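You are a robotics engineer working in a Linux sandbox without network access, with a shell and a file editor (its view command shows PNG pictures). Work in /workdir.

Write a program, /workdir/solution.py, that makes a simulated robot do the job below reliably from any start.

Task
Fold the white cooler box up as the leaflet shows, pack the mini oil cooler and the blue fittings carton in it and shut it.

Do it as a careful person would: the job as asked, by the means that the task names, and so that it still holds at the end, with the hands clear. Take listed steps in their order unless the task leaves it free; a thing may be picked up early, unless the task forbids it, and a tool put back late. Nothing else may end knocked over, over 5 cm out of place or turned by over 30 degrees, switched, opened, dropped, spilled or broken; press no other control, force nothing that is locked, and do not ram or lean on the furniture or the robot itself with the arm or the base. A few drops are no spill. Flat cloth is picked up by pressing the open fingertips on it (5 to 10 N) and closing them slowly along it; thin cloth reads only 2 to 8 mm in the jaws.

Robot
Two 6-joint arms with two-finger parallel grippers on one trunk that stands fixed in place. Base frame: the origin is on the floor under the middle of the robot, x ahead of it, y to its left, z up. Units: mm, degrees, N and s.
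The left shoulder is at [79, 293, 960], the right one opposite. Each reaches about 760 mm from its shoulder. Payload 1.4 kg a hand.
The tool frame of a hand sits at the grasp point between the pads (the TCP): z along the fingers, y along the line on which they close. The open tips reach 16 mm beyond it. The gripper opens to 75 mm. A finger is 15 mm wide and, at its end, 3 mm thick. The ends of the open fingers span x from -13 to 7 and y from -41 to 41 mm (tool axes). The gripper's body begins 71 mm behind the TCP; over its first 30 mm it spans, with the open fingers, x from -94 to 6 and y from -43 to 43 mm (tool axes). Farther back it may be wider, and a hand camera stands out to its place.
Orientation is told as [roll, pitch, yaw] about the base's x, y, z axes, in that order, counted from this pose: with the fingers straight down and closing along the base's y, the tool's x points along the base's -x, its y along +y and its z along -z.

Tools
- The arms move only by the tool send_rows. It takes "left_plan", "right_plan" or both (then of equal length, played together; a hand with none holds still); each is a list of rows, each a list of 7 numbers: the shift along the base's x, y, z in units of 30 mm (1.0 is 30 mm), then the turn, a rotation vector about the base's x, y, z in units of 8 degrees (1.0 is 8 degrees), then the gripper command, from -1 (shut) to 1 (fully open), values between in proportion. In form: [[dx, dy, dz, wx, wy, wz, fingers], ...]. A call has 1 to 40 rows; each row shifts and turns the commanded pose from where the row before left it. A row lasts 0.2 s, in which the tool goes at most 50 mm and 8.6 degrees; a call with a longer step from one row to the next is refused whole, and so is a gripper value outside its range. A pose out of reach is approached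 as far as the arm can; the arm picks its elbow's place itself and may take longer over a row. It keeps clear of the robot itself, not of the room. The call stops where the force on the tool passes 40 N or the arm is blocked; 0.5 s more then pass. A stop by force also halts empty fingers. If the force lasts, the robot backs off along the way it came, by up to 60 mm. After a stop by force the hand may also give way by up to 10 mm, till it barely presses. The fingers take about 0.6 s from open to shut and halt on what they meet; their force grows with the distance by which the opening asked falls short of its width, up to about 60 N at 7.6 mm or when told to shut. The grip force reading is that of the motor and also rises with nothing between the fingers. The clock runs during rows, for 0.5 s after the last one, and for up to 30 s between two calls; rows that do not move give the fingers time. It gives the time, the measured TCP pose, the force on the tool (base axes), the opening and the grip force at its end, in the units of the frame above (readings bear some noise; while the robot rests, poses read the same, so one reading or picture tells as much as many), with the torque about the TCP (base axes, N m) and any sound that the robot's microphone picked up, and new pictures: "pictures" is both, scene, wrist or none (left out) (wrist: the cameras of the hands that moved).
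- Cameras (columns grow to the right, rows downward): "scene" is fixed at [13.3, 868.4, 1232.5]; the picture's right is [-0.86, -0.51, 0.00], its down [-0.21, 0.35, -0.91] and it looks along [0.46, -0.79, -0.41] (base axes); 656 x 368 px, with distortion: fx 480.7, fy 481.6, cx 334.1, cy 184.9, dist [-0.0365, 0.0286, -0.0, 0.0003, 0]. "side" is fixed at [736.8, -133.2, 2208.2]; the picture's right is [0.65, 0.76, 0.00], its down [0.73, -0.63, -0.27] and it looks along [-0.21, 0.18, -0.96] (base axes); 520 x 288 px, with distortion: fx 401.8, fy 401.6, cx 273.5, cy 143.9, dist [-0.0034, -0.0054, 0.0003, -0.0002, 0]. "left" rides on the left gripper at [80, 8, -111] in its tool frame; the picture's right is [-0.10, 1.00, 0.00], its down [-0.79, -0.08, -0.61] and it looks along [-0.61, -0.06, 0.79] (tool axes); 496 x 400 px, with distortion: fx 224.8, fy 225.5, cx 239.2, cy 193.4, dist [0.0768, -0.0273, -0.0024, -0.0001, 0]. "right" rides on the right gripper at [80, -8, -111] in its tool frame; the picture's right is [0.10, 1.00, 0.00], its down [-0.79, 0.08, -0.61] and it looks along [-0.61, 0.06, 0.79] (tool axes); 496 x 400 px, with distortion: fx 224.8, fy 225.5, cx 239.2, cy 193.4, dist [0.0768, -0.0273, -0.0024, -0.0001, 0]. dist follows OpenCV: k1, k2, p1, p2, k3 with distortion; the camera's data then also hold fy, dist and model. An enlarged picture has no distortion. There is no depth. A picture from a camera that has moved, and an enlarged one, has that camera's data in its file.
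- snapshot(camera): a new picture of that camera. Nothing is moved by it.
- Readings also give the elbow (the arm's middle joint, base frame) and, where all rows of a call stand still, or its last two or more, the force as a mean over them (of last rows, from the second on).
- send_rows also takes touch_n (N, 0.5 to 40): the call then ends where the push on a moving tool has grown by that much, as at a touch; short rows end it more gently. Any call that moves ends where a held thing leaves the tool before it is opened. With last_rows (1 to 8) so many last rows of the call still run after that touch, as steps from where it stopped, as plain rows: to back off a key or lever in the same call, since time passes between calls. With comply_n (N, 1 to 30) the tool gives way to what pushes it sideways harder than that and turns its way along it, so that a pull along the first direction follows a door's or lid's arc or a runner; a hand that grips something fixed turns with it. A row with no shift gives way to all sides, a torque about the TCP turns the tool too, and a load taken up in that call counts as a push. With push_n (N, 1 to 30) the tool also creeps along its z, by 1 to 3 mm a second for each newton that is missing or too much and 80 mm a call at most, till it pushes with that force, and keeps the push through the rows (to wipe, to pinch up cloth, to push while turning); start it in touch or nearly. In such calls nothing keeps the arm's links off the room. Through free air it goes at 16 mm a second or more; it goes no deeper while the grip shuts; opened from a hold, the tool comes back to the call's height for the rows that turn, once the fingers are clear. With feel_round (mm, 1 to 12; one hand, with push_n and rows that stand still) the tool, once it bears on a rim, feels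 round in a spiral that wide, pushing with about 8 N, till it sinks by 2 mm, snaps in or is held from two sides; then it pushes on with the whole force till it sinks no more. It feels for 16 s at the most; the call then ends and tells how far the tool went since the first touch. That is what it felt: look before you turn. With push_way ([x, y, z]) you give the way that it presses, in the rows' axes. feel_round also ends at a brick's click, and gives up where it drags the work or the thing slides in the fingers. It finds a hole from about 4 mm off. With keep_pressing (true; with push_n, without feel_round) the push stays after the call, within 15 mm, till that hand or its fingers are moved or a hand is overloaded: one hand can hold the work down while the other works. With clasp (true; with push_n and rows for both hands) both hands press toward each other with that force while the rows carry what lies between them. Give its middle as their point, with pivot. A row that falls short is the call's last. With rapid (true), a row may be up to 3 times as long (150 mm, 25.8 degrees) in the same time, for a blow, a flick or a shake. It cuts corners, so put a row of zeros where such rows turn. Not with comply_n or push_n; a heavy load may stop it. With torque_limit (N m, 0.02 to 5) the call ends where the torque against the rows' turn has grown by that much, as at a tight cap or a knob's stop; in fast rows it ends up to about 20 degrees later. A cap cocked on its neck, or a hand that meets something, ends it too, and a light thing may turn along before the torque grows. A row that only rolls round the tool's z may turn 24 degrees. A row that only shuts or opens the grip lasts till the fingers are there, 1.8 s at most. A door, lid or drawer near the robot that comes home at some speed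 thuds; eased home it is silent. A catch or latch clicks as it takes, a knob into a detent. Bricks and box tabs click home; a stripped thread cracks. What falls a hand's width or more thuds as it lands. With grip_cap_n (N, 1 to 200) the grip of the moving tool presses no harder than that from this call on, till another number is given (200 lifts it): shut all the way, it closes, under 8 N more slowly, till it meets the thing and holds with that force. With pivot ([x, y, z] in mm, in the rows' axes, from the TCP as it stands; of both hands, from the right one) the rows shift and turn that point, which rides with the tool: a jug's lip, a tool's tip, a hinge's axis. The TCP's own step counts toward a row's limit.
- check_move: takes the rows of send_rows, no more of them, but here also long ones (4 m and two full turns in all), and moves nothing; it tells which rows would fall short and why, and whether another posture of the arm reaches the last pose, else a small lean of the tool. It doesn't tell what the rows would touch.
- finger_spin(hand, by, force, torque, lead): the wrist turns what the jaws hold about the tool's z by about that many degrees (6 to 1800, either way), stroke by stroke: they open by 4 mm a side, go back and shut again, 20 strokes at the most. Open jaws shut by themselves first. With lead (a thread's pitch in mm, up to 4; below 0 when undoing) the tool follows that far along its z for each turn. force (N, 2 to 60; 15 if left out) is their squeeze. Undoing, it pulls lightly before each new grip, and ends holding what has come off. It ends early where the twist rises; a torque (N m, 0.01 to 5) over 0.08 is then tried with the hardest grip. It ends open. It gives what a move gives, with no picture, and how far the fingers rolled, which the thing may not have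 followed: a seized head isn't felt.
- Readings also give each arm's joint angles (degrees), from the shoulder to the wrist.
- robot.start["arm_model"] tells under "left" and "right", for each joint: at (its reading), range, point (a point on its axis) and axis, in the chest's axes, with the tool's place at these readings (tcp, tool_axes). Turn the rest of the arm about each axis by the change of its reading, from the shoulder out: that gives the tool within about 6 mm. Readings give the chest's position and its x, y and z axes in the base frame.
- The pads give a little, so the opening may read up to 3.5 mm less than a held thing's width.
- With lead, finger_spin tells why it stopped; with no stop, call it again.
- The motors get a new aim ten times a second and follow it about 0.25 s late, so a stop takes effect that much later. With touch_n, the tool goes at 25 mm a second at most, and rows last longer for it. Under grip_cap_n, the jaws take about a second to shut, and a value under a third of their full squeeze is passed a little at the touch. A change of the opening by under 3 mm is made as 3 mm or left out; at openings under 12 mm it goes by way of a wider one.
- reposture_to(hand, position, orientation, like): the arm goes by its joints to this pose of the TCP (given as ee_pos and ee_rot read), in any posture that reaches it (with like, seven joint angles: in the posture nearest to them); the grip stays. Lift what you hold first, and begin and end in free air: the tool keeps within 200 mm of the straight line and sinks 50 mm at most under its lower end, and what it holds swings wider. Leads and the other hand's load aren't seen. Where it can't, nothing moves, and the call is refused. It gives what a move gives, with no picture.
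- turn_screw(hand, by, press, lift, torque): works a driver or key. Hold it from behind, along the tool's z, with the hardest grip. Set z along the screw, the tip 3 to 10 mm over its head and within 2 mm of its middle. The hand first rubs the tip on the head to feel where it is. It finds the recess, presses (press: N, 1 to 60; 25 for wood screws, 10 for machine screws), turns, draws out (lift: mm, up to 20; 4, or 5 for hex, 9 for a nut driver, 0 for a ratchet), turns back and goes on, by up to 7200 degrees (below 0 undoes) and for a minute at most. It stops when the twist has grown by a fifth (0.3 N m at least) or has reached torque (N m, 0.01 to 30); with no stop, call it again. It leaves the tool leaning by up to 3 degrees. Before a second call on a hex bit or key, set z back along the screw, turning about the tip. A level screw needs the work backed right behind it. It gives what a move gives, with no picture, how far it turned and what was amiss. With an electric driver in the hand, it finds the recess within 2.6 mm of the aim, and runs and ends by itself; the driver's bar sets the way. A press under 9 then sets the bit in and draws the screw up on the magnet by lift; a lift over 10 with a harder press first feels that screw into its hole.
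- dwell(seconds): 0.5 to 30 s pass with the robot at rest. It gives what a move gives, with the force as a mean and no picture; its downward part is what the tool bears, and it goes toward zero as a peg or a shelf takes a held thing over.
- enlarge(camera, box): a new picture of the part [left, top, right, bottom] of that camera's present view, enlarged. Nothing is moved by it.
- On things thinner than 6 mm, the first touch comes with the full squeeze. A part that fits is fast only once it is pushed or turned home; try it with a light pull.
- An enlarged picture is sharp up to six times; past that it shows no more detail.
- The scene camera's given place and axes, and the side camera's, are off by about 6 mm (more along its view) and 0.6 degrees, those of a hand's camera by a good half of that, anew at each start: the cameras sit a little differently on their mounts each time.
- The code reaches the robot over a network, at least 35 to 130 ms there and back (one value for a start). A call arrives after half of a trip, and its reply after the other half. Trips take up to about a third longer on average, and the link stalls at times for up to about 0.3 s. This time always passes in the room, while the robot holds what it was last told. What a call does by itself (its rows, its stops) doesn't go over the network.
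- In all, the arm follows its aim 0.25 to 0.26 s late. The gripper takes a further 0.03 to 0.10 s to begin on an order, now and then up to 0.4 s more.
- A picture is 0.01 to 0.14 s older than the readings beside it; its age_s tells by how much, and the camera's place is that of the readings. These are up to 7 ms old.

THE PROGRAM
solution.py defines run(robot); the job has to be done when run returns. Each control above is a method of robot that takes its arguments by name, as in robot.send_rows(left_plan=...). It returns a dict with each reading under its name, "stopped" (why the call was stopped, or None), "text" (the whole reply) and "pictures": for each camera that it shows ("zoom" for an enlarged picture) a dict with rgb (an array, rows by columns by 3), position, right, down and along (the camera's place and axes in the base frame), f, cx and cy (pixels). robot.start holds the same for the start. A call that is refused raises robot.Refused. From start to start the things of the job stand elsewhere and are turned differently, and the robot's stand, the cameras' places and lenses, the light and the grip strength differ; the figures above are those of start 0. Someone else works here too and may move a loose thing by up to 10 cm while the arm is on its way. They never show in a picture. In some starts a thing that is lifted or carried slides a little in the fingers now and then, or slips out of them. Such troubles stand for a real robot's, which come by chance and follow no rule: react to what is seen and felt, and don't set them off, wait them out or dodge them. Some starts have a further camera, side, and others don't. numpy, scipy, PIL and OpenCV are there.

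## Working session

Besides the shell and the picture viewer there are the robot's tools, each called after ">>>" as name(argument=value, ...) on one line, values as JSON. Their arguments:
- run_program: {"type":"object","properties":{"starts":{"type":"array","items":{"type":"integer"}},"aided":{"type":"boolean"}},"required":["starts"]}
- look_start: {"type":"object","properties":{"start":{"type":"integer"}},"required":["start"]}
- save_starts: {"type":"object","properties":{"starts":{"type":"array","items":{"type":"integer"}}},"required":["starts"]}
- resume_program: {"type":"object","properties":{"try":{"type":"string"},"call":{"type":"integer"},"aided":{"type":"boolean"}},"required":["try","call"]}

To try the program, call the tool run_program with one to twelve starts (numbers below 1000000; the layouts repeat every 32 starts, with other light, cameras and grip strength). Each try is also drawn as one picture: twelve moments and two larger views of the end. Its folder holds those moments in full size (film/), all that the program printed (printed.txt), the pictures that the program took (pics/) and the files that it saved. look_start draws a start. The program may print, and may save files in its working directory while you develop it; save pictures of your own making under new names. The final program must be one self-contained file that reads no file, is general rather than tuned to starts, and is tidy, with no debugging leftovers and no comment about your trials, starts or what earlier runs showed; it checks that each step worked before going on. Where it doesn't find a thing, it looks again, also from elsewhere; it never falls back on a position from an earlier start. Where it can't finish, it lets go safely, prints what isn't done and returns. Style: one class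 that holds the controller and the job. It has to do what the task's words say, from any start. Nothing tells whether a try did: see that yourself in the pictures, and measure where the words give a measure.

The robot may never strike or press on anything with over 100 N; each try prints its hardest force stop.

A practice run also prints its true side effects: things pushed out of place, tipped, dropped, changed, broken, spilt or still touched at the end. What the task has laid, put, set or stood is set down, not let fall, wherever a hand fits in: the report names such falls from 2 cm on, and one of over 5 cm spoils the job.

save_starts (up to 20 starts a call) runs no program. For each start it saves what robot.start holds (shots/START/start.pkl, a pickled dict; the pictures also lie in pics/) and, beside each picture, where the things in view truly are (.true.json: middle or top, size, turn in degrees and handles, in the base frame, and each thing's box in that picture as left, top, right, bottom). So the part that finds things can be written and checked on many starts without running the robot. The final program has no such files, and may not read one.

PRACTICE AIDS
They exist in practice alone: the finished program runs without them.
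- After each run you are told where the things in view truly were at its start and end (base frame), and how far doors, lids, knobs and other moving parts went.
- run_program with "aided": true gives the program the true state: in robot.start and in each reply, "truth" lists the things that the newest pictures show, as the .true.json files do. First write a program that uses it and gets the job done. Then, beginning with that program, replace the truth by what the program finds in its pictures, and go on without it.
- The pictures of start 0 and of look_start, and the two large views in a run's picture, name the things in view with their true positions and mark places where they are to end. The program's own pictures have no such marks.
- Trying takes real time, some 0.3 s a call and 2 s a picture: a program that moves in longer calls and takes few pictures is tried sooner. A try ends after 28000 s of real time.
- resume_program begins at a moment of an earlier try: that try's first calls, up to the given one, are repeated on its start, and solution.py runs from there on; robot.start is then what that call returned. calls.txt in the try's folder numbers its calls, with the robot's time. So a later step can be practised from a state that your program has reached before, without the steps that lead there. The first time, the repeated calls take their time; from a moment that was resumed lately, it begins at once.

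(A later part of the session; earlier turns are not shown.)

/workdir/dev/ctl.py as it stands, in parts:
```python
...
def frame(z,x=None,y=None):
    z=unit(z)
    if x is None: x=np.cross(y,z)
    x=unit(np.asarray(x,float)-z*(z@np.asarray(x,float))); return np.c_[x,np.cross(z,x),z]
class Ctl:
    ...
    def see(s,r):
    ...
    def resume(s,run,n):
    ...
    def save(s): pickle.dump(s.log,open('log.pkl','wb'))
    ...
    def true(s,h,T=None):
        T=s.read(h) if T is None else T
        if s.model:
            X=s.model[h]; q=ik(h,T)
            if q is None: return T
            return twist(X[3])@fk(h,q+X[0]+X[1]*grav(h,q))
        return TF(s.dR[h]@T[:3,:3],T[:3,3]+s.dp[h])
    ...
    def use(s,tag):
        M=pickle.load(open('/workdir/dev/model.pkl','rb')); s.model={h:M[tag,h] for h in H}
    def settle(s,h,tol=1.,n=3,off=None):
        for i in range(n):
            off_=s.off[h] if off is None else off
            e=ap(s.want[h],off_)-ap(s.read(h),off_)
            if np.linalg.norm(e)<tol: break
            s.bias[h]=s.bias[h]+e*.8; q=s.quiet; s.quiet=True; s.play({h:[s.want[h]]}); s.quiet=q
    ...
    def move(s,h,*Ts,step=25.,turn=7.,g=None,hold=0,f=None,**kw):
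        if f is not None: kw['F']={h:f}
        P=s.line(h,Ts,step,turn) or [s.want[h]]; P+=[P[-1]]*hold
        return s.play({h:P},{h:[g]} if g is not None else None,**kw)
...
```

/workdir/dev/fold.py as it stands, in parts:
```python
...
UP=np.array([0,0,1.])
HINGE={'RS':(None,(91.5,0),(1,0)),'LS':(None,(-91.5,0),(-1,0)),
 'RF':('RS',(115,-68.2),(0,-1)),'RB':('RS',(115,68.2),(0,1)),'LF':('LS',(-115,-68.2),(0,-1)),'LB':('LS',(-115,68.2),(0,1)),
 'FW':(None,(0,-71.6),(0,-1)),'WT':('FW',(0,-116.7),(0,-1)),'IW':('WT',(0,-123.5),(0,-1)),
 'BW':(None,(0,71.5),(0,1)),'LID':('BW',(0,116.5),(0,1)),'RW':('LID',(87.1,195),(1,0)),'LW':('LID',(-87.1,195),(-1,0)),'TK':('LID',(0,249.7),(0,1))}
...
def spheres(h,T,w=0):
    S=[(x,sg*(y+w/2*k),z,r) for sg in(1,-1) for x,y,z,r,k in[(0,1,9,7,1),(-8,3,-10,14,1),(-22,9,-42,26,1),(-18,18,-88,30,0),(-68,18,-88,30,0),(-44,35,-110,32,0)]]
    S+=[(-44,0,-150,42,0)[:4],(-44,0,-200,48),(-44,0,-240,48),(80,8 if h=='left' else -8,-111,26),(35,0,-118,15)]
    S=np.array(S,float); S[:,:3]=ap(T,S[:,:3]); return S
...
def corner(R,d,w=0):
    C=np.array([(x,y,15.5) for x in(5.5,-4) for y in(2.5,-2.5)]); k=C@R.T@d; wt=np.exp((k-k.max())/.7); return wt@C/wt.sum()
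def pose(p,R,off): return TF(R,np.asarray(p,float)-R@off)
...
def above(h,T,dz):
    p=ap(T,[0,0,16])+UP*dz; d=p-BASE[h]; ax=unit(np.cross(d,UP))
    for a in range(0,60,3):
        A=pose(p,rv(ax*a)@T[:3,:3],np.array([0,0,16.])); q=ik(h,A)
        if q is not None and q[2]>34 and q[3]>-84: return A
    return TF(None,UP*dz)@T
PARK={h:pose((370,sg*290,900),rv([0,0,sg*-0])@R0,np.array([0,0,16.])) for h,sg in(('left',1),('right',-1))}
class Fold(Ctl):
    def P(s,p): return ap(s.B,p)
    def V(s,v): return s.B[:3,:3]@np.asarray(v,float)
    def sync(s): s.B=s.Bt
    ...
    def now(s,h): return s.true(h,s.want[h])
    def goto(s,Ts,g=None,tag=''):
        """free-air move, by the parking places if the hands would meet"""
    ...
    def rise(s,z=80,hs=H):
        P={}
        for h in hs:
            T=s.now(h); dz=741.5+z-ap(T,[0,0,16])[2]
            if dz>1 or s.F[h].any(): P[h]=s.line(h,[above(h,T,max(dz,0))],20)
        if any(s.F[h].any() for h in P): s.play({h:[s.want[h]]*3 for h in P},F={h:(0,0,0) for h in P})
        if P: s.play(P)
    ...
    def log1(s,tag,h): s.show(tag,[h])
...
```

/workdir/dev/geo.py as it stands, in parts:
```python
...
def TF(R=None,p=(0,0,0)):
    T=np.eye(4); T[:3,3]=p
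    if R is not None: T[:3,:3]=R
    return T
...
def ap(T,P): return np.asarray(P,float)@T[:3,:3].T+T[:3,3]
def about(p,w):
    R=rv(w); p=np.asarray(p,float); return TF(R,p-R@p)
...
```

>>> run_program(starts=[10], aided=true)

```text
start 10: the program ran to its end; ended at 170 s after 86 calls; force stops 0; side effects: none; picture: runs/019_start10/film.png
truly, at the start (base frame, mm): white cooler box middle [433.0, -16.0, 741.0], turned -72.0 degrees; mini oil cooler middle [583.0, -263.0, 753.0], turned 40.0 degrees; white cooler box inside top [435.0, -15.0, 743.0], turned -72.0 degrees; blue fittings carton middle [413.0, -254.0, 753.0], turned 122.0 degrees; folded blue t-shirt middle [482.0, 516.0, 769.0], turned -89.0 degrees; folded blue t-shirt middle [490.0, 507.0, 749.0], turned -91.0 degrees; white cooler box right front ear middle [377.0, -154.0, 741.0], turned to -0.0 degrees (shut 90.0, open 0.0); white cooler box inner wall middle [295.0, -61.0, 741.0], turned to 0.0 degrees (shut 90.0, open 0.0); white cooler box wall top middle [319.0, -53.0, 741.0], turned to -0.0 degrees (shut 90.0, open 0.0); white cooler box right side middle [469.0, -124.0, 741.0], turned to 0.0 degrees (shut 90.0, open 0.0); white cooler box front wall middle [344.0, -45.0, 741.0], turned to -0.0 degrees (shut 90.0, open 0.0); white cooler box left side middle [397.0, 93.0, 741.0], turned to 0.0 degrees (shut 90.0, open 0.0); white cooler box left back ear middle [486.0, 122.0, 741.0], turned to 0.0 degrees (shut 90.0, open 0.0); white cooler box left front ear middle [306.0, 62.0, 741.0], turned to -0.0 degrees (shut 90.0, open 0.0); white cooler box right back ear middle [558.0, -94.0, 741.0], turned to 0.0 degrees (shut 90.0, open 0.0); white cooler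 box left lid wing middle [577.0, 142.0, 741.0], turned to 0.0 degrees (shut 90.0, open 0.0)
truly, at the end (base frame, mm): white cooler box middle [366.0, 87.0, 741.0], turned -34.0 degrees; mini oil cooler middle [583.0, -263.0, 753.0], turned 40.0 degrees; white cooler box inside top [367.0, 89.0, 743.0], turned -34.0 degrees; blue fittings carton middle [413.0, -254.0, 753.0], turned 122.0 degrees; white cooler box left lid wing middle [386.0, 300.0, 742.0], turned to 0.5 degrees (shut 90.0, open 0.0); white cooler box left back ear middle [325.0, 229.0, 742.0], turned to 0.0 degrees (shut 90.0, open 0.0); white cooler box lid middle [470.0, 238.0, 742.0], turned to -0.0 degrees (shut 90.0, open 0.0); white cooler box back wall middle [420.0, 165.0, 742.0], turned to 0.0 degrees (shut 90.0, open 0.0); white cooler box lid flap middle [518.0, 308.0, 742.0], turned to 0.0 degrees (shut 90.0, open 0.0); white cooler box left side middle [272.0, 152.0, 742.0], turned to 0.0 degrees (shut 90.0, open 0.0); white cooler box right lid wing middle [557.0, 182.0, 742.0], turned to 0.5 degrees (shut 90.0, open 0.0); folded blue t-shirt middle [482.0, 516.0, 769.0], turned -89.0 degrees; white cooler box right front ear middle [406.0, -57.0, 742.0], turned to 0.2 degrees (shut 90.0, open 0.0); white cooler box right back ear middle [513.0, 100.0, 742.0], turned to -0.0 degrees (shut 90.0, open 0.0); folded blue t-shirt middle [490.0, 507.0, 749.0], turned -91.0 degrees; white cooler box left front ear middle [218.0, 72.0, 738.0], turned to -7.8 degrees (shut 90.0, open 0.0)
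truly, parts that move: white cooler box right front ear turns from 90 (shut) to 0 (open) degrees: -0 at the start, -0.1 to 0.2 on the way, 0.2 at the end; white cooler box inner wall turns from 90 (shut) to 0 (open) degrees: 0 at the start, 0 to 0 on the way, -0 at the end; white cooler box wall top turns from 90 (shut) to 0 (open) degrees: -0 at the start, -0 to 0.7 on the way, 0.6 at the end; white cooler box right side turns from 90 (shut) to 0 (open) degrees: 0 at the start, 0 to 14 on the way, 1.4 at the end; white cooler box front wall turns from 90 (shut) to 0 (open) degrees: -0 at the start, -0.1 to 0.3 on the way, 0.3 at the end; white cooler box left side turns from 90 (shut) to 0 (open) degrees: 0 at the start, -0.4 to 0.5 on the way, 0 at the end; white cooler box left back ear turns from 90 (shut) to 0 (open) degrees: 0 at the start, -0.1 to 0.1 on the way, 0 at the end; white cooler box left front ear turns from 90 (shut) to 0 (open) degrees: -0 at the start, -22.8 to 0.1 on the way, -7.8 at the end
 mm and 3.0 degrees)")]
37 edge l[-58.8 -15.9 38. ] F[0.3 0.7 0.1] w0.0 RS2 B364,87,741,-34,0 STOP stopped in row 3 (right hand): the arm was blocked (hand on something outside); the commanded pose is now the measured one
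    a156 r98 t0 x0.0   !! [('right hand out of reach, approached as far as the arm can', 'row 2 (row 2: the arm would meet the other arm; short by 13.0 mm and 2.0 degrees)')]

39 released l[ 11.1 -28.7 88.5] F[ 0.4 -1.1 0.6] w0.0 RS2 B365,86,742,-34,0 STOP stopped in row 2 (left hand): the arm was blocked (arm near the other arm); the commanded pose is now the measured one
   team right cost 5 gap 35 (np.int64(3), 0, 0) holder [-0.  10.   1.5] [ 0.2 -0.1 -1. ]
48 over r[114.6 -30.8 22.9] F[ 0.5 -2.7 0.4] w0.0 RS1 B365,86,741,-34,0
49 done r[107.8 -92.7 28.7] F[ 1.2 2.3 -0.6] w0.0 RS1 B365,86,741,-34,0
   team left cost 27 gap 16 (np.int64(3), 10, 45) holder [-0.  10.   1.5] [-0.3  0.2 -0.9]
   !! [('right hand out of reach, approached as far as the arm can', 'row 12 (row 12: the arm would meet the other arm; short by 5.0 mm and 1.0 degrees)')]
   !! [('right hand out of reach, approached as far as the arm can', 'row 1 (row 1: the arm would meet the other arm; short by 24.0 mm and 1.0 degrees)')]
   !! [('right hand out of reach, approached as far as the arm can', 'row 1 (row 1: the arm would meet the other arm; short by 10.0 mm and 1.0 degrees)')]
   !! [('right hand out of reach, approached as far as the arm can', 'row 1 (row 1: the arm would meet the other arm; short by 39.0 mm and 5.0 degrees)')]
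60 over l[-124.7 -31.3  21.1] F[ 1.1 -0.5 0.1] w0.0 RS1 LF-8 B365,86,742,-34,0
61 done l[-115.6 -91.9  30.6] F[-0.4 1.2 0.2] w0.0 RS1 LF-8 B365,86,742,-34,0
   team left cost 8 gap 32 (np.int64(3), 10, 180) holder [ -0.  -10.    1.5] [ 0.   0.4 -0.9]
   !! [('right hand out of reach, approached as far as the arm can', 'row 1 (row 1: the arm would meet the other arm; short by 21.0 mm and 3.0 degrees)')]
   !! [('left hand out of reach, approached as far as the arm can', 'row 1 (row 1: the arm would meet the other arm; short by 10.0 mm and 1.0 degrees)')]
72 over l[119.1 31.6 31.1] F[0.4 0.4 0.6] w0.0 RS1 LF-8 B366,86,741,-34,0
73 done l[114.9 89.6 37.8] F[-4.5 0.2 1.1] w0.0 RS1 LF-8 B366,87,741,-34,0
   team left cost 8 gap 40 (np.int64(3), 0, 90) holder [ -0.  -10.    1.5] [ 0.   0.2 -1. ]
82 over l[-121.1  30.1  25.5] F[0.8 0.2 0.5] w0.0 RS1 LF-8 B366,87,741,-34,0
83 done l[-110.7  90.5  34.7] F[ 1.  0.8 -0.1] w0.0 RS1 LF-8 B366,87,741,-34,0
```

```bash
cd /workdir; head -32 runs/019_start10/printed.txt | cut -c1-260
```

```text
7 slid l[ 19. 154.8  0.7] F[ 5. -1.4 8.2] w0.0 r[ -5. -98.8  1.7] F[-0.8 -2.4 9.3] w0.0 WT1 B414,75,742,-29,0
   team right cost 11 gap 41 (np.int64(10), -30, 0) holder [-40.    0.    1.5] [ 0.2 -0.  -1. ]
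17 edge r[128.4 -2.  0.2] F[14.2 -1.5 5.1] w0.0 B413,76,741,-28,0
    a17 r38 t12 x0.0    a14 r37 t11 x-0.8    a14 r37 t11 x0.0    a14 r37 t10 x0.8    a16 r37 t12 x1.6    a17 r37 t12 x2.4    a19 r37 t14 x3.2    a20 r37 t14 x4.0    a160 r79 t1 x4.0
27 released r[33.8 -2.6 16.6] F[ 0.6 1.4 -1. ] w0.0 RS1 B413,76,741,-28,0
   team left cost 4 gap 27 (np.int64(10), 0, 0) holder [30.  -0.   1.5] [ 0.1  0.2 -1. ]
   !! [('left hand out of reach, approached as far as the arm can', 'row 2 (row 2: the arm would meet the other arm; short by 13.0 mm and 2.0 degrees)')]
   !! [('left hand out of reach, approached as far as the arm can', 'row 1 (row 1: the arm would meet the other arm; short by 28.0 mm and 2.0 degrees)')]
   !! [('left hand out of reach, approached as far as the arm can', "row 8 (row 8: the arm would meet the robot's body; short by 3.0 mm and 3.0 degrees)")]
   !! [('left hand out of reach, approached as far as the arm can', "row 17 (row 17: the arm would meet the robot's body; short by 3.0 mm and 4.0 degrees)")]
   !! [('left hand out of reach, approached as far as the arm can', "row 1 (row 1: the arm would meet the robot's body; short by 11.0 mm and 4.0 degrees)")]
   !! [('left hand out of reach, approached as far as the arm can', "row 1 (row 1: the arm would meet the robot's body; short by 8.0 mm and 4.0 degrees)")]
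   !! [('right hand out of reach, approached as far as the arm can', "row 3 (row 3: the arm can't take that pose from this posture; short by 21.0 mm and 3.0 degrees)")]
37 edge l[-58.8 -15.9 38. ] F[0.3 0.7 0.1] w0.0 RS2 B364,87,741,-34,0 STOP stopped in row 3 (right hand): the arm was blocked (hand on something outside); the commanded pose is now the measured one
    a156 r98 t0 x0.0   !! [('right hand out of reach, approached as far as the arm can', 'row 2 (row 2: the arm would meet the other arm; short by 13.0 mm and 2.0 degrees)')]

39 released l[ 11.1 -28.7 88.5] F[ 0.4 -1.1 0.6] w0.0 RS2 B365,86,742,-34,0 STOP stopped in row 2 (left hand): the arm was blocked (arm near the other arm); the commanded pose is now the measured one
   team right cost 5 gap 35 (np.int64(3), 0, 0) holder [-0.  10.   1.5] [ 0.2 -0.1 -1. ]
48 over r[114.6 -30.8 22.9] F[ 0.5 -2.7 0.4] w0.0 RS1 B365,86,741,-34,0
49 done r[107.8 -92.7 28.7] F[ 1.2 2.3 -0.6] w0.0 RS1 B365,86,741,-34,0
   team left cost 27 gap 16 (np.int64(3), 10, 45) holder [-0.  10.   1.5] [-0.3  0.2 -0.9]
   !! [('right hand out of reach, approached as far as the arm can', 'row 12 (row 12: the arm would meet the other arm; short by 5.0 mm and 1.0 degrees)')]
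   !! [('right hand out of reach, approached as far as the arm can', 'row 1 (row 1: the arm would meet the other arm; short by 24.0 mm and 1.0 degrees)')]
   !! [('right hand out of reach, approached as far as the arm can', 'row 1 (row 1: the arm would meet the other arm; short by 10.0 mm and 1.0 degrees)')]
   !! [('right hand out of reach, approached as far as the arm can', 'row 1 (row 1: the arm would meet the other arm; short by 39.0 mm and 5.0 degrees)')]
60 over l[-124.7 -31.3  21.1] F[ 1.1 -0.5 0.1] w0.0 RS1 LF-8 B365,86,742,-34,0
61 done l[-115.6 -91.9  30.6] F[-0.4 1.2 0.2] w0.0 RS1 LF-8 B365,86,742,-34,0
   team left cost 8 gap 32 (np.int64(3), 10, 180) holder [ -0.  -10.    1.5] [ 0.   0.4 -0.9]
   !! [('right hand out of reach, approached as far as the arm can', 'row 1 (row 1: the arm would meet the other arm; short by 21.0 mm and 3.0 degrees)')]
   !! [('left hand out of reach, approached as far as the arm can', 'row 1 (row 1: the arm would meet the other arm; short by 10.0 mm and 1.0 degrees)')]
72 over l[119.1 31.6 31.1] F[0.4 0.4 0.6] w0.0 RS1 LF-8 B366,86,741,-34,0
73 done l[114.9 89.6 37.8] F[-4.5 0.2 1.1] w0.0 RS1 LF-8 B366,87,741,-34,0
```

View /workdir/runs/019_start10/film.png

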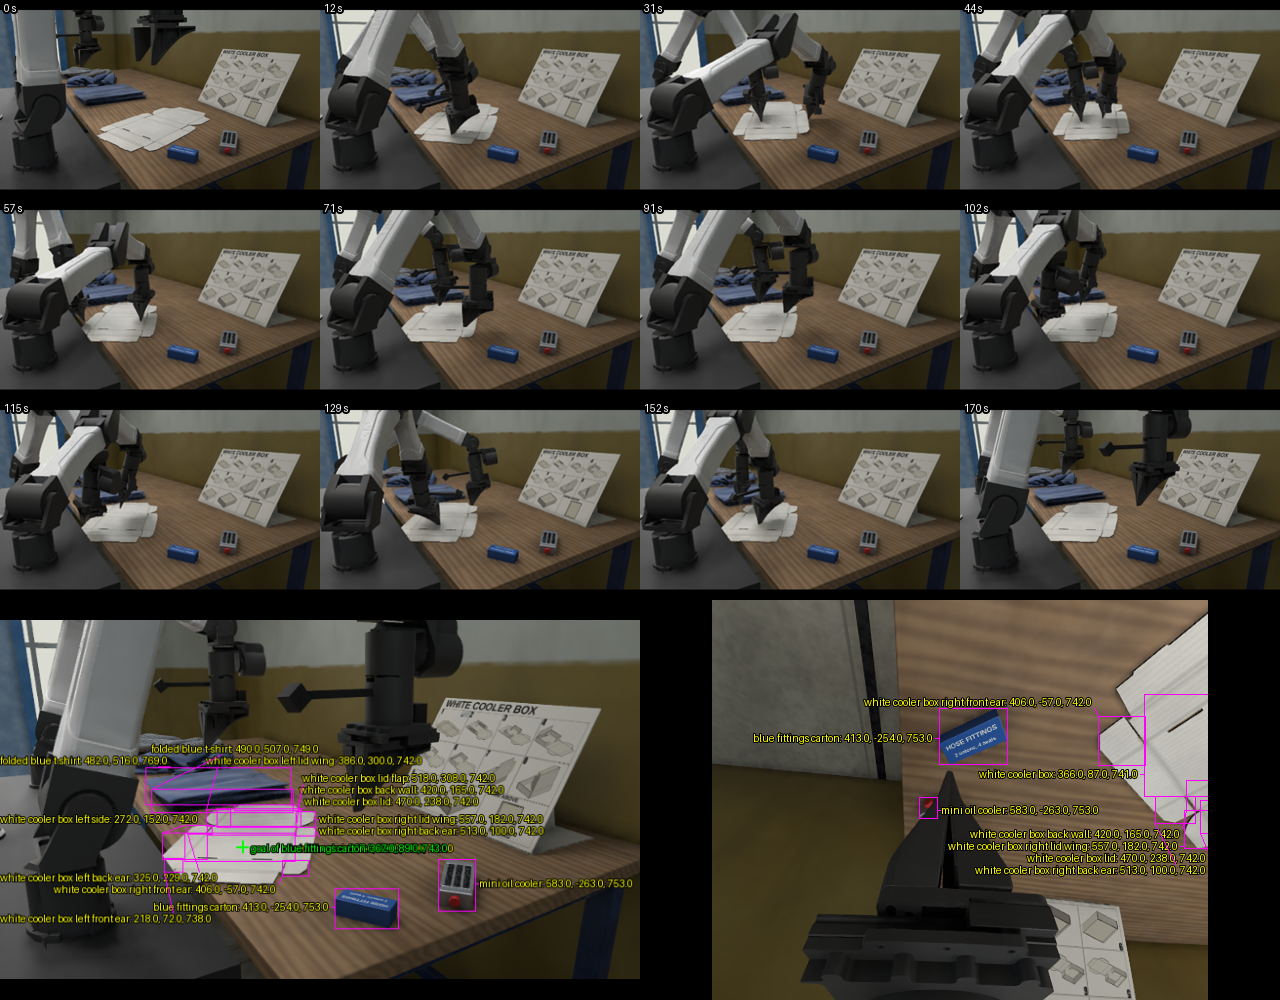

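```bash
cd /workdir; cat > dev/lg.py <<'E'
import sys,pickle; sys.path.insert(0,'/workdir/dev')
from fold import *
run,a,b=sys.argv[1],int(sys.argv[2]),int(sys.argv[3]); hs=[{'l':'left','r':'right'}[c] for c in (sys.argv[4] if len(sys.argv)>4 else 'lr')]
L=pickle.load(open(f'/workdir/runs/{run}/log.pkl','rb'))
class R: start=L[0][2]
d=Fold(R); d.use('10')
for i,e in enumerate(L[:b+1]):
    r=e[2]; d.see(r)
    if 'left_ee_pos' in r: d.last.update(r)
    if i<a: continue
    st=e[4]; B=st['B']; o='%d %s'%(i,e[0][:5])
    for h in hs:
        o+=' %s%s F%s FF%s w%.0f'%(h[0],ap(inv(B)@d.true(h),st['off'][h]),-B[:3,:3].T@np.array(r.get(h+'_mean force',d.last[h+'_wrist_force'])),B[:3,:3].T@st['F'][h],d.last[h+'_width'])
    print(' '.join(o.split()),' '.join('%s%.0f'%(k,v) for k,v in d.ang.items() if abs(v)>1.5),d.tb[0],d.tb[1])
E
python3 dev/lg.py 019_start10 14 26
```

```text
14 send_ l[-52.5 -0.4 -5.1] F[ 1.5 -0.8 -32.9] FF[ 0. 0. -30.] w0 r[146.9 -0.4 9.9] F[0.5 0.8 0. ] FF[0. 0. 0.] w0  [413.0, 76.0, 741.0] -28.0
15 send_ l[-52.4 -0.4 -5.2] F[ 1.5 -1. -32.7] FF[ 0. 0. -30.] w0 r[143.8 -4.8 -1.8] F[ 3.2 4. -7.6] FF[ 0. 0. -5.] w0  [413.0, 76.0, 741.0] -28.0
16 send_ l[-50.6 1.1 -4.5] F[ 4.4 -1.2 -32.2] FF[ 3.1 -0. -30. ] w0 r[136.2 -2.9 -0.2] F[-7.4 -0.3 -5.7] FF[-7. 0. -5.] w0  [413.0, 76.0, 741.0] -28.0
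17 send_ l[-48.4 -0.1 -3.6] F[ 5.8 -1.2 -31.2] FF[ 6.7 -0. -30. ] w0 r[128.4 -2. 0.2] F[-14.2 1.5 -5.1] FF[-15. -0. -3.] w0  [413.0, 76.0, 741.0] -28.0
18 send_ l[-48.5 -0.2 -3.5] F[ 7.6 -0.7 -32.4] FF[ 6.7 -0. -30. ] w0 r[128.1 -0.4 11.5] F[-13.5 1.6 0.5] FF[-15. -0. 4.4] w0 RS12 [413.0, 76.0, 741.0] -28.0
19 send_ l[-48.2 -0.4 -3.1] F[ 8.5 -2.1 -32.1] FF[ 6.9 0. -30. ] w0 r[127. -1.6 9.3] F[-11.3 4.5 -0.3] FF[-15.4 0. -0.9] w0 RS11 [413.0, 76.0, 741.0] -28.0
20 send_ l[-48.2 0.3 -3.1] F[ 7.1 -1.2 -30.7] FF[ 7. -0. -30.] w0 r[127. -1.4 9.1] F[-11.3 6.5 -0.2] FF[-15.6 0. 0.6] w0 RS11 [413.0, 76.0, 741.0] -28.0
21 send_ l[-48.4 -0.1 -3.5] F[ 7.4 -0.8 -31.6] FF[ 7.1 -0. -30. ] w0 r[127.3 -1.3 9. ] F[-13.2 2.6 0.1] FF[-15.8 0. 1.4] w0 RS10 [413.0, 76.0, 741.0] -28.0
22 send_ l[-47.3 0.4 -2.3] F[ 7.5 -2.8 -33.9] FF[ 7.2 -0. -30. ] w0 r[127.1 -1. 10.3] F[-11.5 5.9 0.4] FF[-16. 0. 2.3] w0 RS12 [413.0, 76.0, 741.0] -28.0
23 send_ l[-47.8 -0.3 -2.7] F[ 7.5 -1.9 -31. ] FF[ 7.3 0. -30. ] w0 r[126.7 -1.1 11. ] F[-13.1 4.6 -0.1] FF[-16.3 -0. 2.5] w0 RS12 [413.0, 76.0, 741.0] -28.0
24 send_ l[-47.9 -0.2 -3.1] F[ 8.4 -2. -31.3] FF[ 7.5 0. -30. ] w0 r[126.5 -0.9 12.3] F[-14.9 2.1 0.6] FF[-16.6 0. 2.9] w0 RS14 [413.0, 76.0, 741.0] -28.0
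25 send_ l[-48.2 0.8 -3.4] F[ 8.2 -0.7 -29.6] FF[ 7.6 0. -30. ] w0 r[126.2 -0.6 12.7] F[-15. 2.2 0.8] FF[-16.9 0. 3.1] w0 RS14 [413.0, 76.0, 741.0] -28.0
26 send_ l[-47.4 -0.2 -2.4] F[ 7.1 -2.2 -31.8] FF[ 7.6 -0. -30. ] w0 r[16.9 4.2 26.9] F[ 1.8 2.8 -0.4] FF[-17. 0. 2.9] w0  [413.0, 76.0, 741.0] -28.0
```

```bash
cd /workdir
cat >> dev/fold.py <<'E'
    def pry(s,h,name,L,R0_,cap=16,N=30,tilt=25,at=0,gapo=4,rows=6):
        par,p,u=HINGE[name]; u=np.array((*u,0.)); p=np.array((*p,0.))+np.cross(u,UP)*at; ax=s.V(np.cross(u,UP))
        R=R0_; sg=-np.sign(R[:,1]@s.V(u)); x=corner(R,-UP)[0]
        c=p+u*(L+gapo-37.5); s.off[h]=np.array([x,0,16.]); T=pose(s.P(c),R,s.off[h])
        s.goto({h:above(h,T,50)},{h:75}); s.move(h,TF(None,UP*6)@T,step=15); s.settle(h,1.5)
        s.move(h,T,step=3,f=(0,0,-10)); s.off[h]=np.array([x,sg*16,16.]); s.move(h,f=(0,0,-N*.9),hold=3); s.log1('pressed',h)
        s.move(h,g=0,grip_cap_n=cap); s.log1('squeezed g%.1f'%s.last[h+'_grip_force'],h)
        w=s.last[h+'_width']; s.off[h]=np.array([x,sg*(w/2+1.5),16.]); T=s.now(h); piv=ap(T,s.off[h])
        for k in(.4,1):
            A=about(piv,ax*tilt*k)@T
            s.move(h,A,turn=tilt/rows,f=(0,0,-N)); s.log1('tilt g%.1f'%s.last[h+'_grip_force'],h)
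        s.move(h,g=75,hold=1,grip_cap_n=200); s.rise(50,[h]); s.bias[h]*=0; s.log1('done',h); s.sync()
E
cat > solution.py <<'E'
import sys; sys.path.insert(0,'/workdir/dev')
from fold import *
def run(robot):
    d=Fold(robot); d.use('10'); d.quiet=True
    try:
        d.sync()
        d.pry('right','RS',45,frame(-UP,d.V((0,-1,0))),cap=16)
        d.goto({'right':PARK['right']})
        d.pry('left','LS',45,frame(-UP,d.V((0,-1,0))),cap=11)
    finally: d.save()
E
python3 dev/dry.py 10 | cut -c1-200
```

```text
### call 24 left margin -2.3 [ 34.1  77.5  35.3  90.3 105.8  54. ] [403.4  81.1 763.1]
### call 25 left margin -3.8 [ 34.   73.7  28.3  91.8 105.8  53.8] [432.8  62.  810.9]
dry ok 25 calls
```

>>> run_program(starts=[10], aided=true)

```text
start 10: the program ran to its end; ended at 47 s after 27 calls; force stops 2, the hardest at 40 N; side effects: parcel is still touched; picture: runs/020_start10/film.png
truly, at the start (base frame, mm): white cooler box middle [433.0, -16.0, 741.0], turned -72.0 degrees; mini oil cooler middle [583.0, -263.0, 753.0], turned 40.0 degrees; white cooler box inside top [435.0, -15.0, 743.0], turned -72.0 degrees; blue fittings carton middle [413.0, -254.0, 753.0], turned 122.0 degrees; folded blue t-shirt middle [482.0, 516.0, 769.0], turned -89.0 degrees; folded blue t-shirt middle [490.0, 507.0, 749.0], turned -91.0 degrees; white cooler box right front ear middle [377.0, -154.0, 741.0], turned to -0.0 degrees (shut 90.0, open 0.0); white cooler box inner wall middle [295.0, -61.0, 741.0], turned to 0.0 degrees (shut 90.0, open 0.0); white cooler box wall top middle [319.0, -53.0, 741.0], turned to -0.0 degrees (shut 90.0, open 0.0); white cooler box right side middle [469.0, -124.0, 741.0], turned to 0.0 degrees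 (shut 90.0, open 0.0); white cooler box front wall middle [344.0, -45.0, 741.0], turned to -0.0 degrees (shut 90.0, open 0.0); white cooler box left side middle [397.0, 93.0, 741.0], turned to 0.0 degrees (shut 90.0, open 0.0); white cooler box left back ear middle [486.0, 122.0, 741.0], turned to 0.0 degrees (shut 90.0, open 0.0); white cooler box left front ear middle [306.0, 62.0, 741.0], turned to -0.0 degrees (shut 90.0, open 0.0); white cooler box right back ear middle [558.0, -94.0, 741.0], turned to 0.0 degrees (shut 90.0, open 0.0); white cooler box left lid wing middle [577.0, 142.0, 741.0], turned to 0.0 degrees (shut 90.0, open 0.0)
truly, at the end (base frame, mm): white cooler box middle [430.0, -4.0, 741.0], turned -72.0 degrees; mini oil cooler middle [583.0, -263.0, 753.0], turned 40.0 degrees; white cooler box inside top [431.0, -3.0, 743.0], turned -72.0 degrees; blue fittings carton middle [413.0, -254.0, 753.0], turned 122.0 degrees; white cooler box left side middle [394.0, 105.0, 742.0], turned to 0.5 degrees (shut 90.0, open 0.0); white cooler box left front ear middle [302.0, 75.0, 742.0], turned to 0.0 degrees (shut 90.0, open 0.0); white cooler box left back ear middle [484.0, 134.0, 742.0], turned to 0.4 degrees (shut 90.0, open 0.0); white cooler box front wall middle [340.0, -33.0, 742.0], turned to 0.0 degrees (shut 90.0, open 0.0); white cooler box back wall middle [519.0, 25.0, 741.0], turned to 0.0 degrees (shut 90.0, open 0.0); white cooler box wall top middle [315.0, -41.0, 742.0], turned to 0.0 degrees (shut 90.0, open 0.0); white cooler box inner wall middle [291.0, -49.0, 742.0], turned to 0.0 degrees (shut 90.0, open 0.0); white cooler box left lid wing middle [575.0, 153.0, 742.0], turned to 0.0 degrees (shut 90.0, open 0.0); white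 cooler box right side middle [465.0, -112.0, 742.0], turned to 0.2 degrees (shut 90.0, open 0.0); white cooler box lid middle [604.0, 53.0, 741.0], turned to -0.0 degrees (shut 90.0, open 0.0); white cooler box right front ear middle [373.0, -142.0, 742.0], turned to -0.0 degrees (shut 90.0, open 0.0); white cooler box right back ear middle [554.0, -83.0, 742.0], turned to 0.4 degrees (shut 90.0, open 0.0)
truly, parts that move: white cooler box right front ear turns from 90 (shut) to 0 (open) degrees: -0 at the start, -0 to -0 on the way, -0 at the end; white cooler box inner wall turns from 90 (shut) to 0 (open) degrees: 0 at the start, 0 to 0 on the way, 0 at the end; white cooler box wall top turns from 90 (shut) to 0 (open) degrees: -0 at the start, -0 to -0 on the way, 0 at the end; white cooler box right side turns from 90 (shut) to 0 (open) degrees: 0 at the start, 0 to 0.2 on the way, 0.2 at the end; white cooler box front wall turns from 90 (shut) to 0 (open) degrees: -0 at the start, -0 to -0 on the way, 0 at the end; white cooler box left side turns from 90 (shut) to 0 (open) degrees: 0 at the start, 0 to 0.5 on the way, 0.5 at the end; white cooler box left back ear turns from 90 (shut) to 0 (open) degrees: 0 at the start, 0 to 0.4 on the way, 0.4 at the end; white cooler box left front ear turns from 90 (shut) to 0 (open) degrees: -0 at the start, -0 to -0 on the way, 0 at the end
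7 pressed r[87.3 -2.1 -2.9] F[ 1.  2.6 24.3] w75.0 B433,-16,741,-72,0
8 squeezed g12.8 r[84.9 -0.9 -2.3] F[ 0.4 0.6 25.6] w71.2 B433,-16,741,-72,0
9 tilt g0.0 r[56.3 -1.9 -4.5] F[-2.6 3.3 25.3] w50.8 B433,-16,741,-72,0
10 tilt g0.2 r[ 39.4 -0.9 -12.8] F[-8.6 3.7 23.6] w12.8 B433,-16,741,-72,0
13 done r[67.8 2.5 35.6] F[ 0.1 -0.4 -0.6] w75.0 B433,-16,741,-72,0
21 pressed l[-90.  -0.8 -0.7] F[-1.3 -0.5 25.6] w74.8 B433,-16,741,-72,0
22 squeezed g10.4 l[-87.2 -1.7 -1.6] F[-0.3 -0. 25.1] w67.7 B433,-16,741,-72,0
23 tilt g0.0 l[-61.6 -0.9 -3.3] F[ 2.2 -0.4 27.1] w50.3 B433,-15,741,-72,0
24 tilt g0.1 l[-49.  -2.  -8.6] F[1.3 0.3 0.4] w0.0 B431,-5,741,-72,0 STOP stopped in row 4 (left hand): the force on the tool passed its limit at 40 N (the readings are from after the stop); the commanded pose is now the measured one
   !! [('left hand out of reach, approached as far as the arm can', 'row 1 (row 1: joint 4 at its end (1 is at the shoulder); short by 51.0 mm and 3.0 degrees)')]
   !! [('left hand out of reach, approached as far as the arm can', 'row 1 (row 1: joint 4 at its end (1 is at the shoulder); short by 31.0 mm and 6.0 degrees)')]
27 done l[-91.7 -11.8  5.5] F[-3. -2.2 1. ] w74.5 B430,-4,741,-72,0
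```

```bash
cd /workdir; cat > solution.py <<'E'
import sys; sys.path.insert(0,'/workdir/dev')
from fold import *
def run(robot):
    d=Fold(robot); d.use('10'); d.quiet=True; d.resume('020_start10',7); h='right'; s=d
    try:
        sg=np.sign(s.off[h][1]); x=s.off[h][0]; ax=s.V((0,-1,0))
        def log(t): s.log1('%s g%.1f M%.2f roll%.1f'%(t,s.last[h+'_grip_force'],ax@s.last[h+'_moment'],np.degrees(np.arcsin(s.true(h)[2,1]))),h)
        s.move(h,g=0,grip_cap_n=18,f=(0,0,-32)); log('sq')
        for o in(24,31,38):
            s.off[h]=np.array([x,sg*o,16.]); s.move(h,hold=1); log('off')
        T=s.now(h); piv=ap(T,s.off[h])
        for a in(1.5,3,4.5,6,8,11,14,18,22):
            s.move(h,about(piv,ax*a)@T,turn=.8); log('tilt%g'%a)
            if s.last[h+'_width']<35: break
        s.move(h,g=75,hold=1,grip_cap_n=200); s.rise(50,[h]); s.log1('done',h)
    finally: d.save()
E
```

```text
(no output)
```

>>> resume_program(try="020_start10", call=7, aided=true)

```text
start 10: the program ran to its end; ended at 26 s after 14 calls; force stops 0; side effects: none; picture: runs/021_start10/film.png
truly, at the start (base frame, mm): white cooler box middle [433.0, -16.0, 741.0], turned -72.0 degrees; mini oil cooler middle [583.0, -263.0, 753.0], turned 40.0 degrees; white cooler box inside top [435.0, -15.0, 743.0], turned -72.0 degrees; blue fittings carton middle [413.0, -254.0, 753.0], turned 122.0 degrees; folded blue t-shirt middle [482.0, 516.0, 769.0], turned -89.0 degrees; folded blue t-shirt middle [490.0, 507.0, 749.0], turned -91.0 degrees; white cooler box right front ear middle [377.0, -154.0, 741.0], turned to -0.0 degrees (shut 90.0, open 0.0); white cooler box inner wall middle [295.0, -61.0, 741.0], turned to 0.0 degrees (shut 90.0, open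 0.0); white cooler box wall top middle [319.0, -53.0, 741.0], turned to -0.0 degrees (shut 90.0, open 0.0); white cooler box right side middle [469.0, -124.0, 741.0], turned to 0.0 degrees (shut 90.0, open 0.0); white cooler box front wall middle [344.0, -45.0, 741.0], turned to -0.0 degrees (shut 90.0, open 0.0); white cooler box left side middle [397.0, 93.0, 741.0], turned to 0.0 degrees (shut 90.0, open 0.0); white cooler box left back ear middle [486.0, 122.0, 741.0], turned to 0.0 degrees (shut 90.0, open 0.0); white cooler box left front ear middle [306.0, 62.0, 741.0], turned to -0.0 degrees (shut 90.0, open 0.0); white cooler box right back ear middle [558.0, -94.0, 741.0], turned to 0.0 degrees (shut 90.0, open 0.0); white cooler box left lid wing middle [577.0, 142.0, 741.0], turned to 0.0 degrees (shut 90.0, open 0.0)
truly, at the end (base frame, mm): white cooler box middle [435.0, -23.0, 741.0], turned -72.0 degrees; mini oil cooler middle [583.0, -263.0, 753.0], turned 40.0 degrees; white cooler box inside top [437.0, -22.0, 743.0], turned -72.0 degrees; blue fittings carton middle [413.0, -254.0, 753.0], turned 122.0 degrees; white cooler box right side middle [471.0, -131.0, 742.0], turned to 0.4 degrees (shut 90.0, open 0.0); white cooler box right back ear middle [560.0, -101.0, 742.0], turned to 0.4 degrees (shut 90.0, open 0.0); white cooler box right front ear middle [379.0, -161.0, 742.0], turned to 0.0 degrees (shut 90.0, open 0.0); white cooler box back wall middle [525.0, 7.0, 742.0], turned to 0.2 degrees (shut 90.0, open 0.0); white cooler box front wall middle [346.0, -52.0, 742.0], turned to 0.0 degrees (shut 90.0, open 0.0); white cooler box wall top middle [321.0, -60.0, 742.0], turned to -0.0 degrees (shut 90.0, open 0.0); white cooler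 box inner wall middle [297.0, -68.0, 742.0], turned to -0.0 degrees (shut 90.0, open 0.0); white cooler box right lid wing middle [645.0, -63.0, 742.0], turned to 0.0 degrees (shut 90.0, open 0.0); white cooler box lid middle [609.0, 35.0, 742.0], turned to -0.3 degrees (shut 90.0, open 0.0); white cooler box left side middle [400.0, 86.0, 742.0], turned to 0.4 degrees (shut 90.0, open 0.0); white cooler box left back ear middle [489.0, 115.0, 742.0], turned to 0.4 degrees (shut 90.0, open 0.0); white cooler box left front ear middle [308.0, 55.0, 742.0], turned to 0.1 degrees (shut 90.0, open 0.0)
truly, parts that move: white cooler box right front ear turns from 90 (shut) to 0 (open) degrees: -0 at the start, -0 to -0 on the way, 0 at the end; white cooler box inner wall turns from 90 (shut) to 0 (open) degrees: 0 at the start, 0 to 0 on the way, -0 at the end; white cooler box wall top turns from 90 (shut) to 0 (open) degrees: -0 at the start, -0 to -0 on the way, -0 at the end; white cooler box right side turns from 90 (shut) to 0 (open) degrees: 0 at the start, 0 to 11.5 on the way, 0.4 at the end; white cooler box front wall turns from 90 (shut) to 0 (open) degrees: -0 at the start, -0 to 0.1 on the way, 0 at the end; white cooler box left side turns from 90 (shut) to 0 (open) degrees: 0 at the start, 0 to 0.4 on the way, 0.4 at the end; white cooler box left back ear turns from 90 (shut) to 0 (open) degrees: 0 at the start, 0 to 0.4 on the way, 0.4 at the end; white cooler box left front ear turns from 90 (shut) to 0 (open) degrees: -0 at the start, -0 to 0.1 on the way, 0.1 at the end
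8 sq g15.0 M-0.89 roll0.8 r[84.6 -3.1 -4.5] F[-0.4 2.5 29.9] w71.2 B433,-16,741,-72,0
9 off g15.1 M-0.91 roll0.7 r[77.2 -3.8 -5.6] F[-0.1 1.3 28.5] w71.2 B433,-16,741,-72,0
10 off g15.3 M-0.99 roll0.7 r[70.9 -3.7 -5.8] F[-0.8 2.1 29.7] w71.2 B433,-16,741,-72,0
11 off g15.2 M-1.13 roll0.6 r[64.1 -3.8 -6.2] F[ 0.1 1.2 29.7] w71.2 B433,-16,741,-72,0
12 tilt1.5 g14.4 M-1.16 roll-0.5 r[63. -2.5 -3.6] F[ 0.6 0.6 28.5] w71.2 RS2 B433,-16,741,-72,0
13 tilt3 g14.1 M-1.17 roll-1.5 r[62.9 -2.9 -3.8] F[ 0.3 2.2 29. ] w71.1 RS3 B433,-16,741,-72,0
14 tilt4.5 g15.4 M-1.18 roll-3.0 r[62.8 -2.6 -3.4] F[ 0.2 1.3 28.7] w70.9 RS6 B433,-16,741,-72,0
15 tilt6 g15.1 M-1.18 roll-4.4 r[62.5 -2.3 -3.2] F[ 2. -0.7 28. ] w70.7 RS9 B433,-16,741,-72,0
16 tilt8 g15.3 M-1.22 roll-6.3 r[62.4 -2.9 -3.4] F[ 0.1 1.5 28.4] w70.4 RS12 B433,-16,741,-72,0
17 tilt11 g0.0 M-0.67 roll-9.8 r[53.5 -2.1 -5.9] F[-2.2 -0.1 27.3] w41.8 B434,-18,741,-72,0
18 tilt14 g0.0 M-0.30 roll-12.0 r[46.7 -1.6 -8.7] F[-5.7 1.3 27.2] w17.2 B435,-22,741,-72,0
21 done r[70.1 3.6 45.5] F[-0.8 -0.7 -0.3] w74.6 B435,-23,741,-72,0
```

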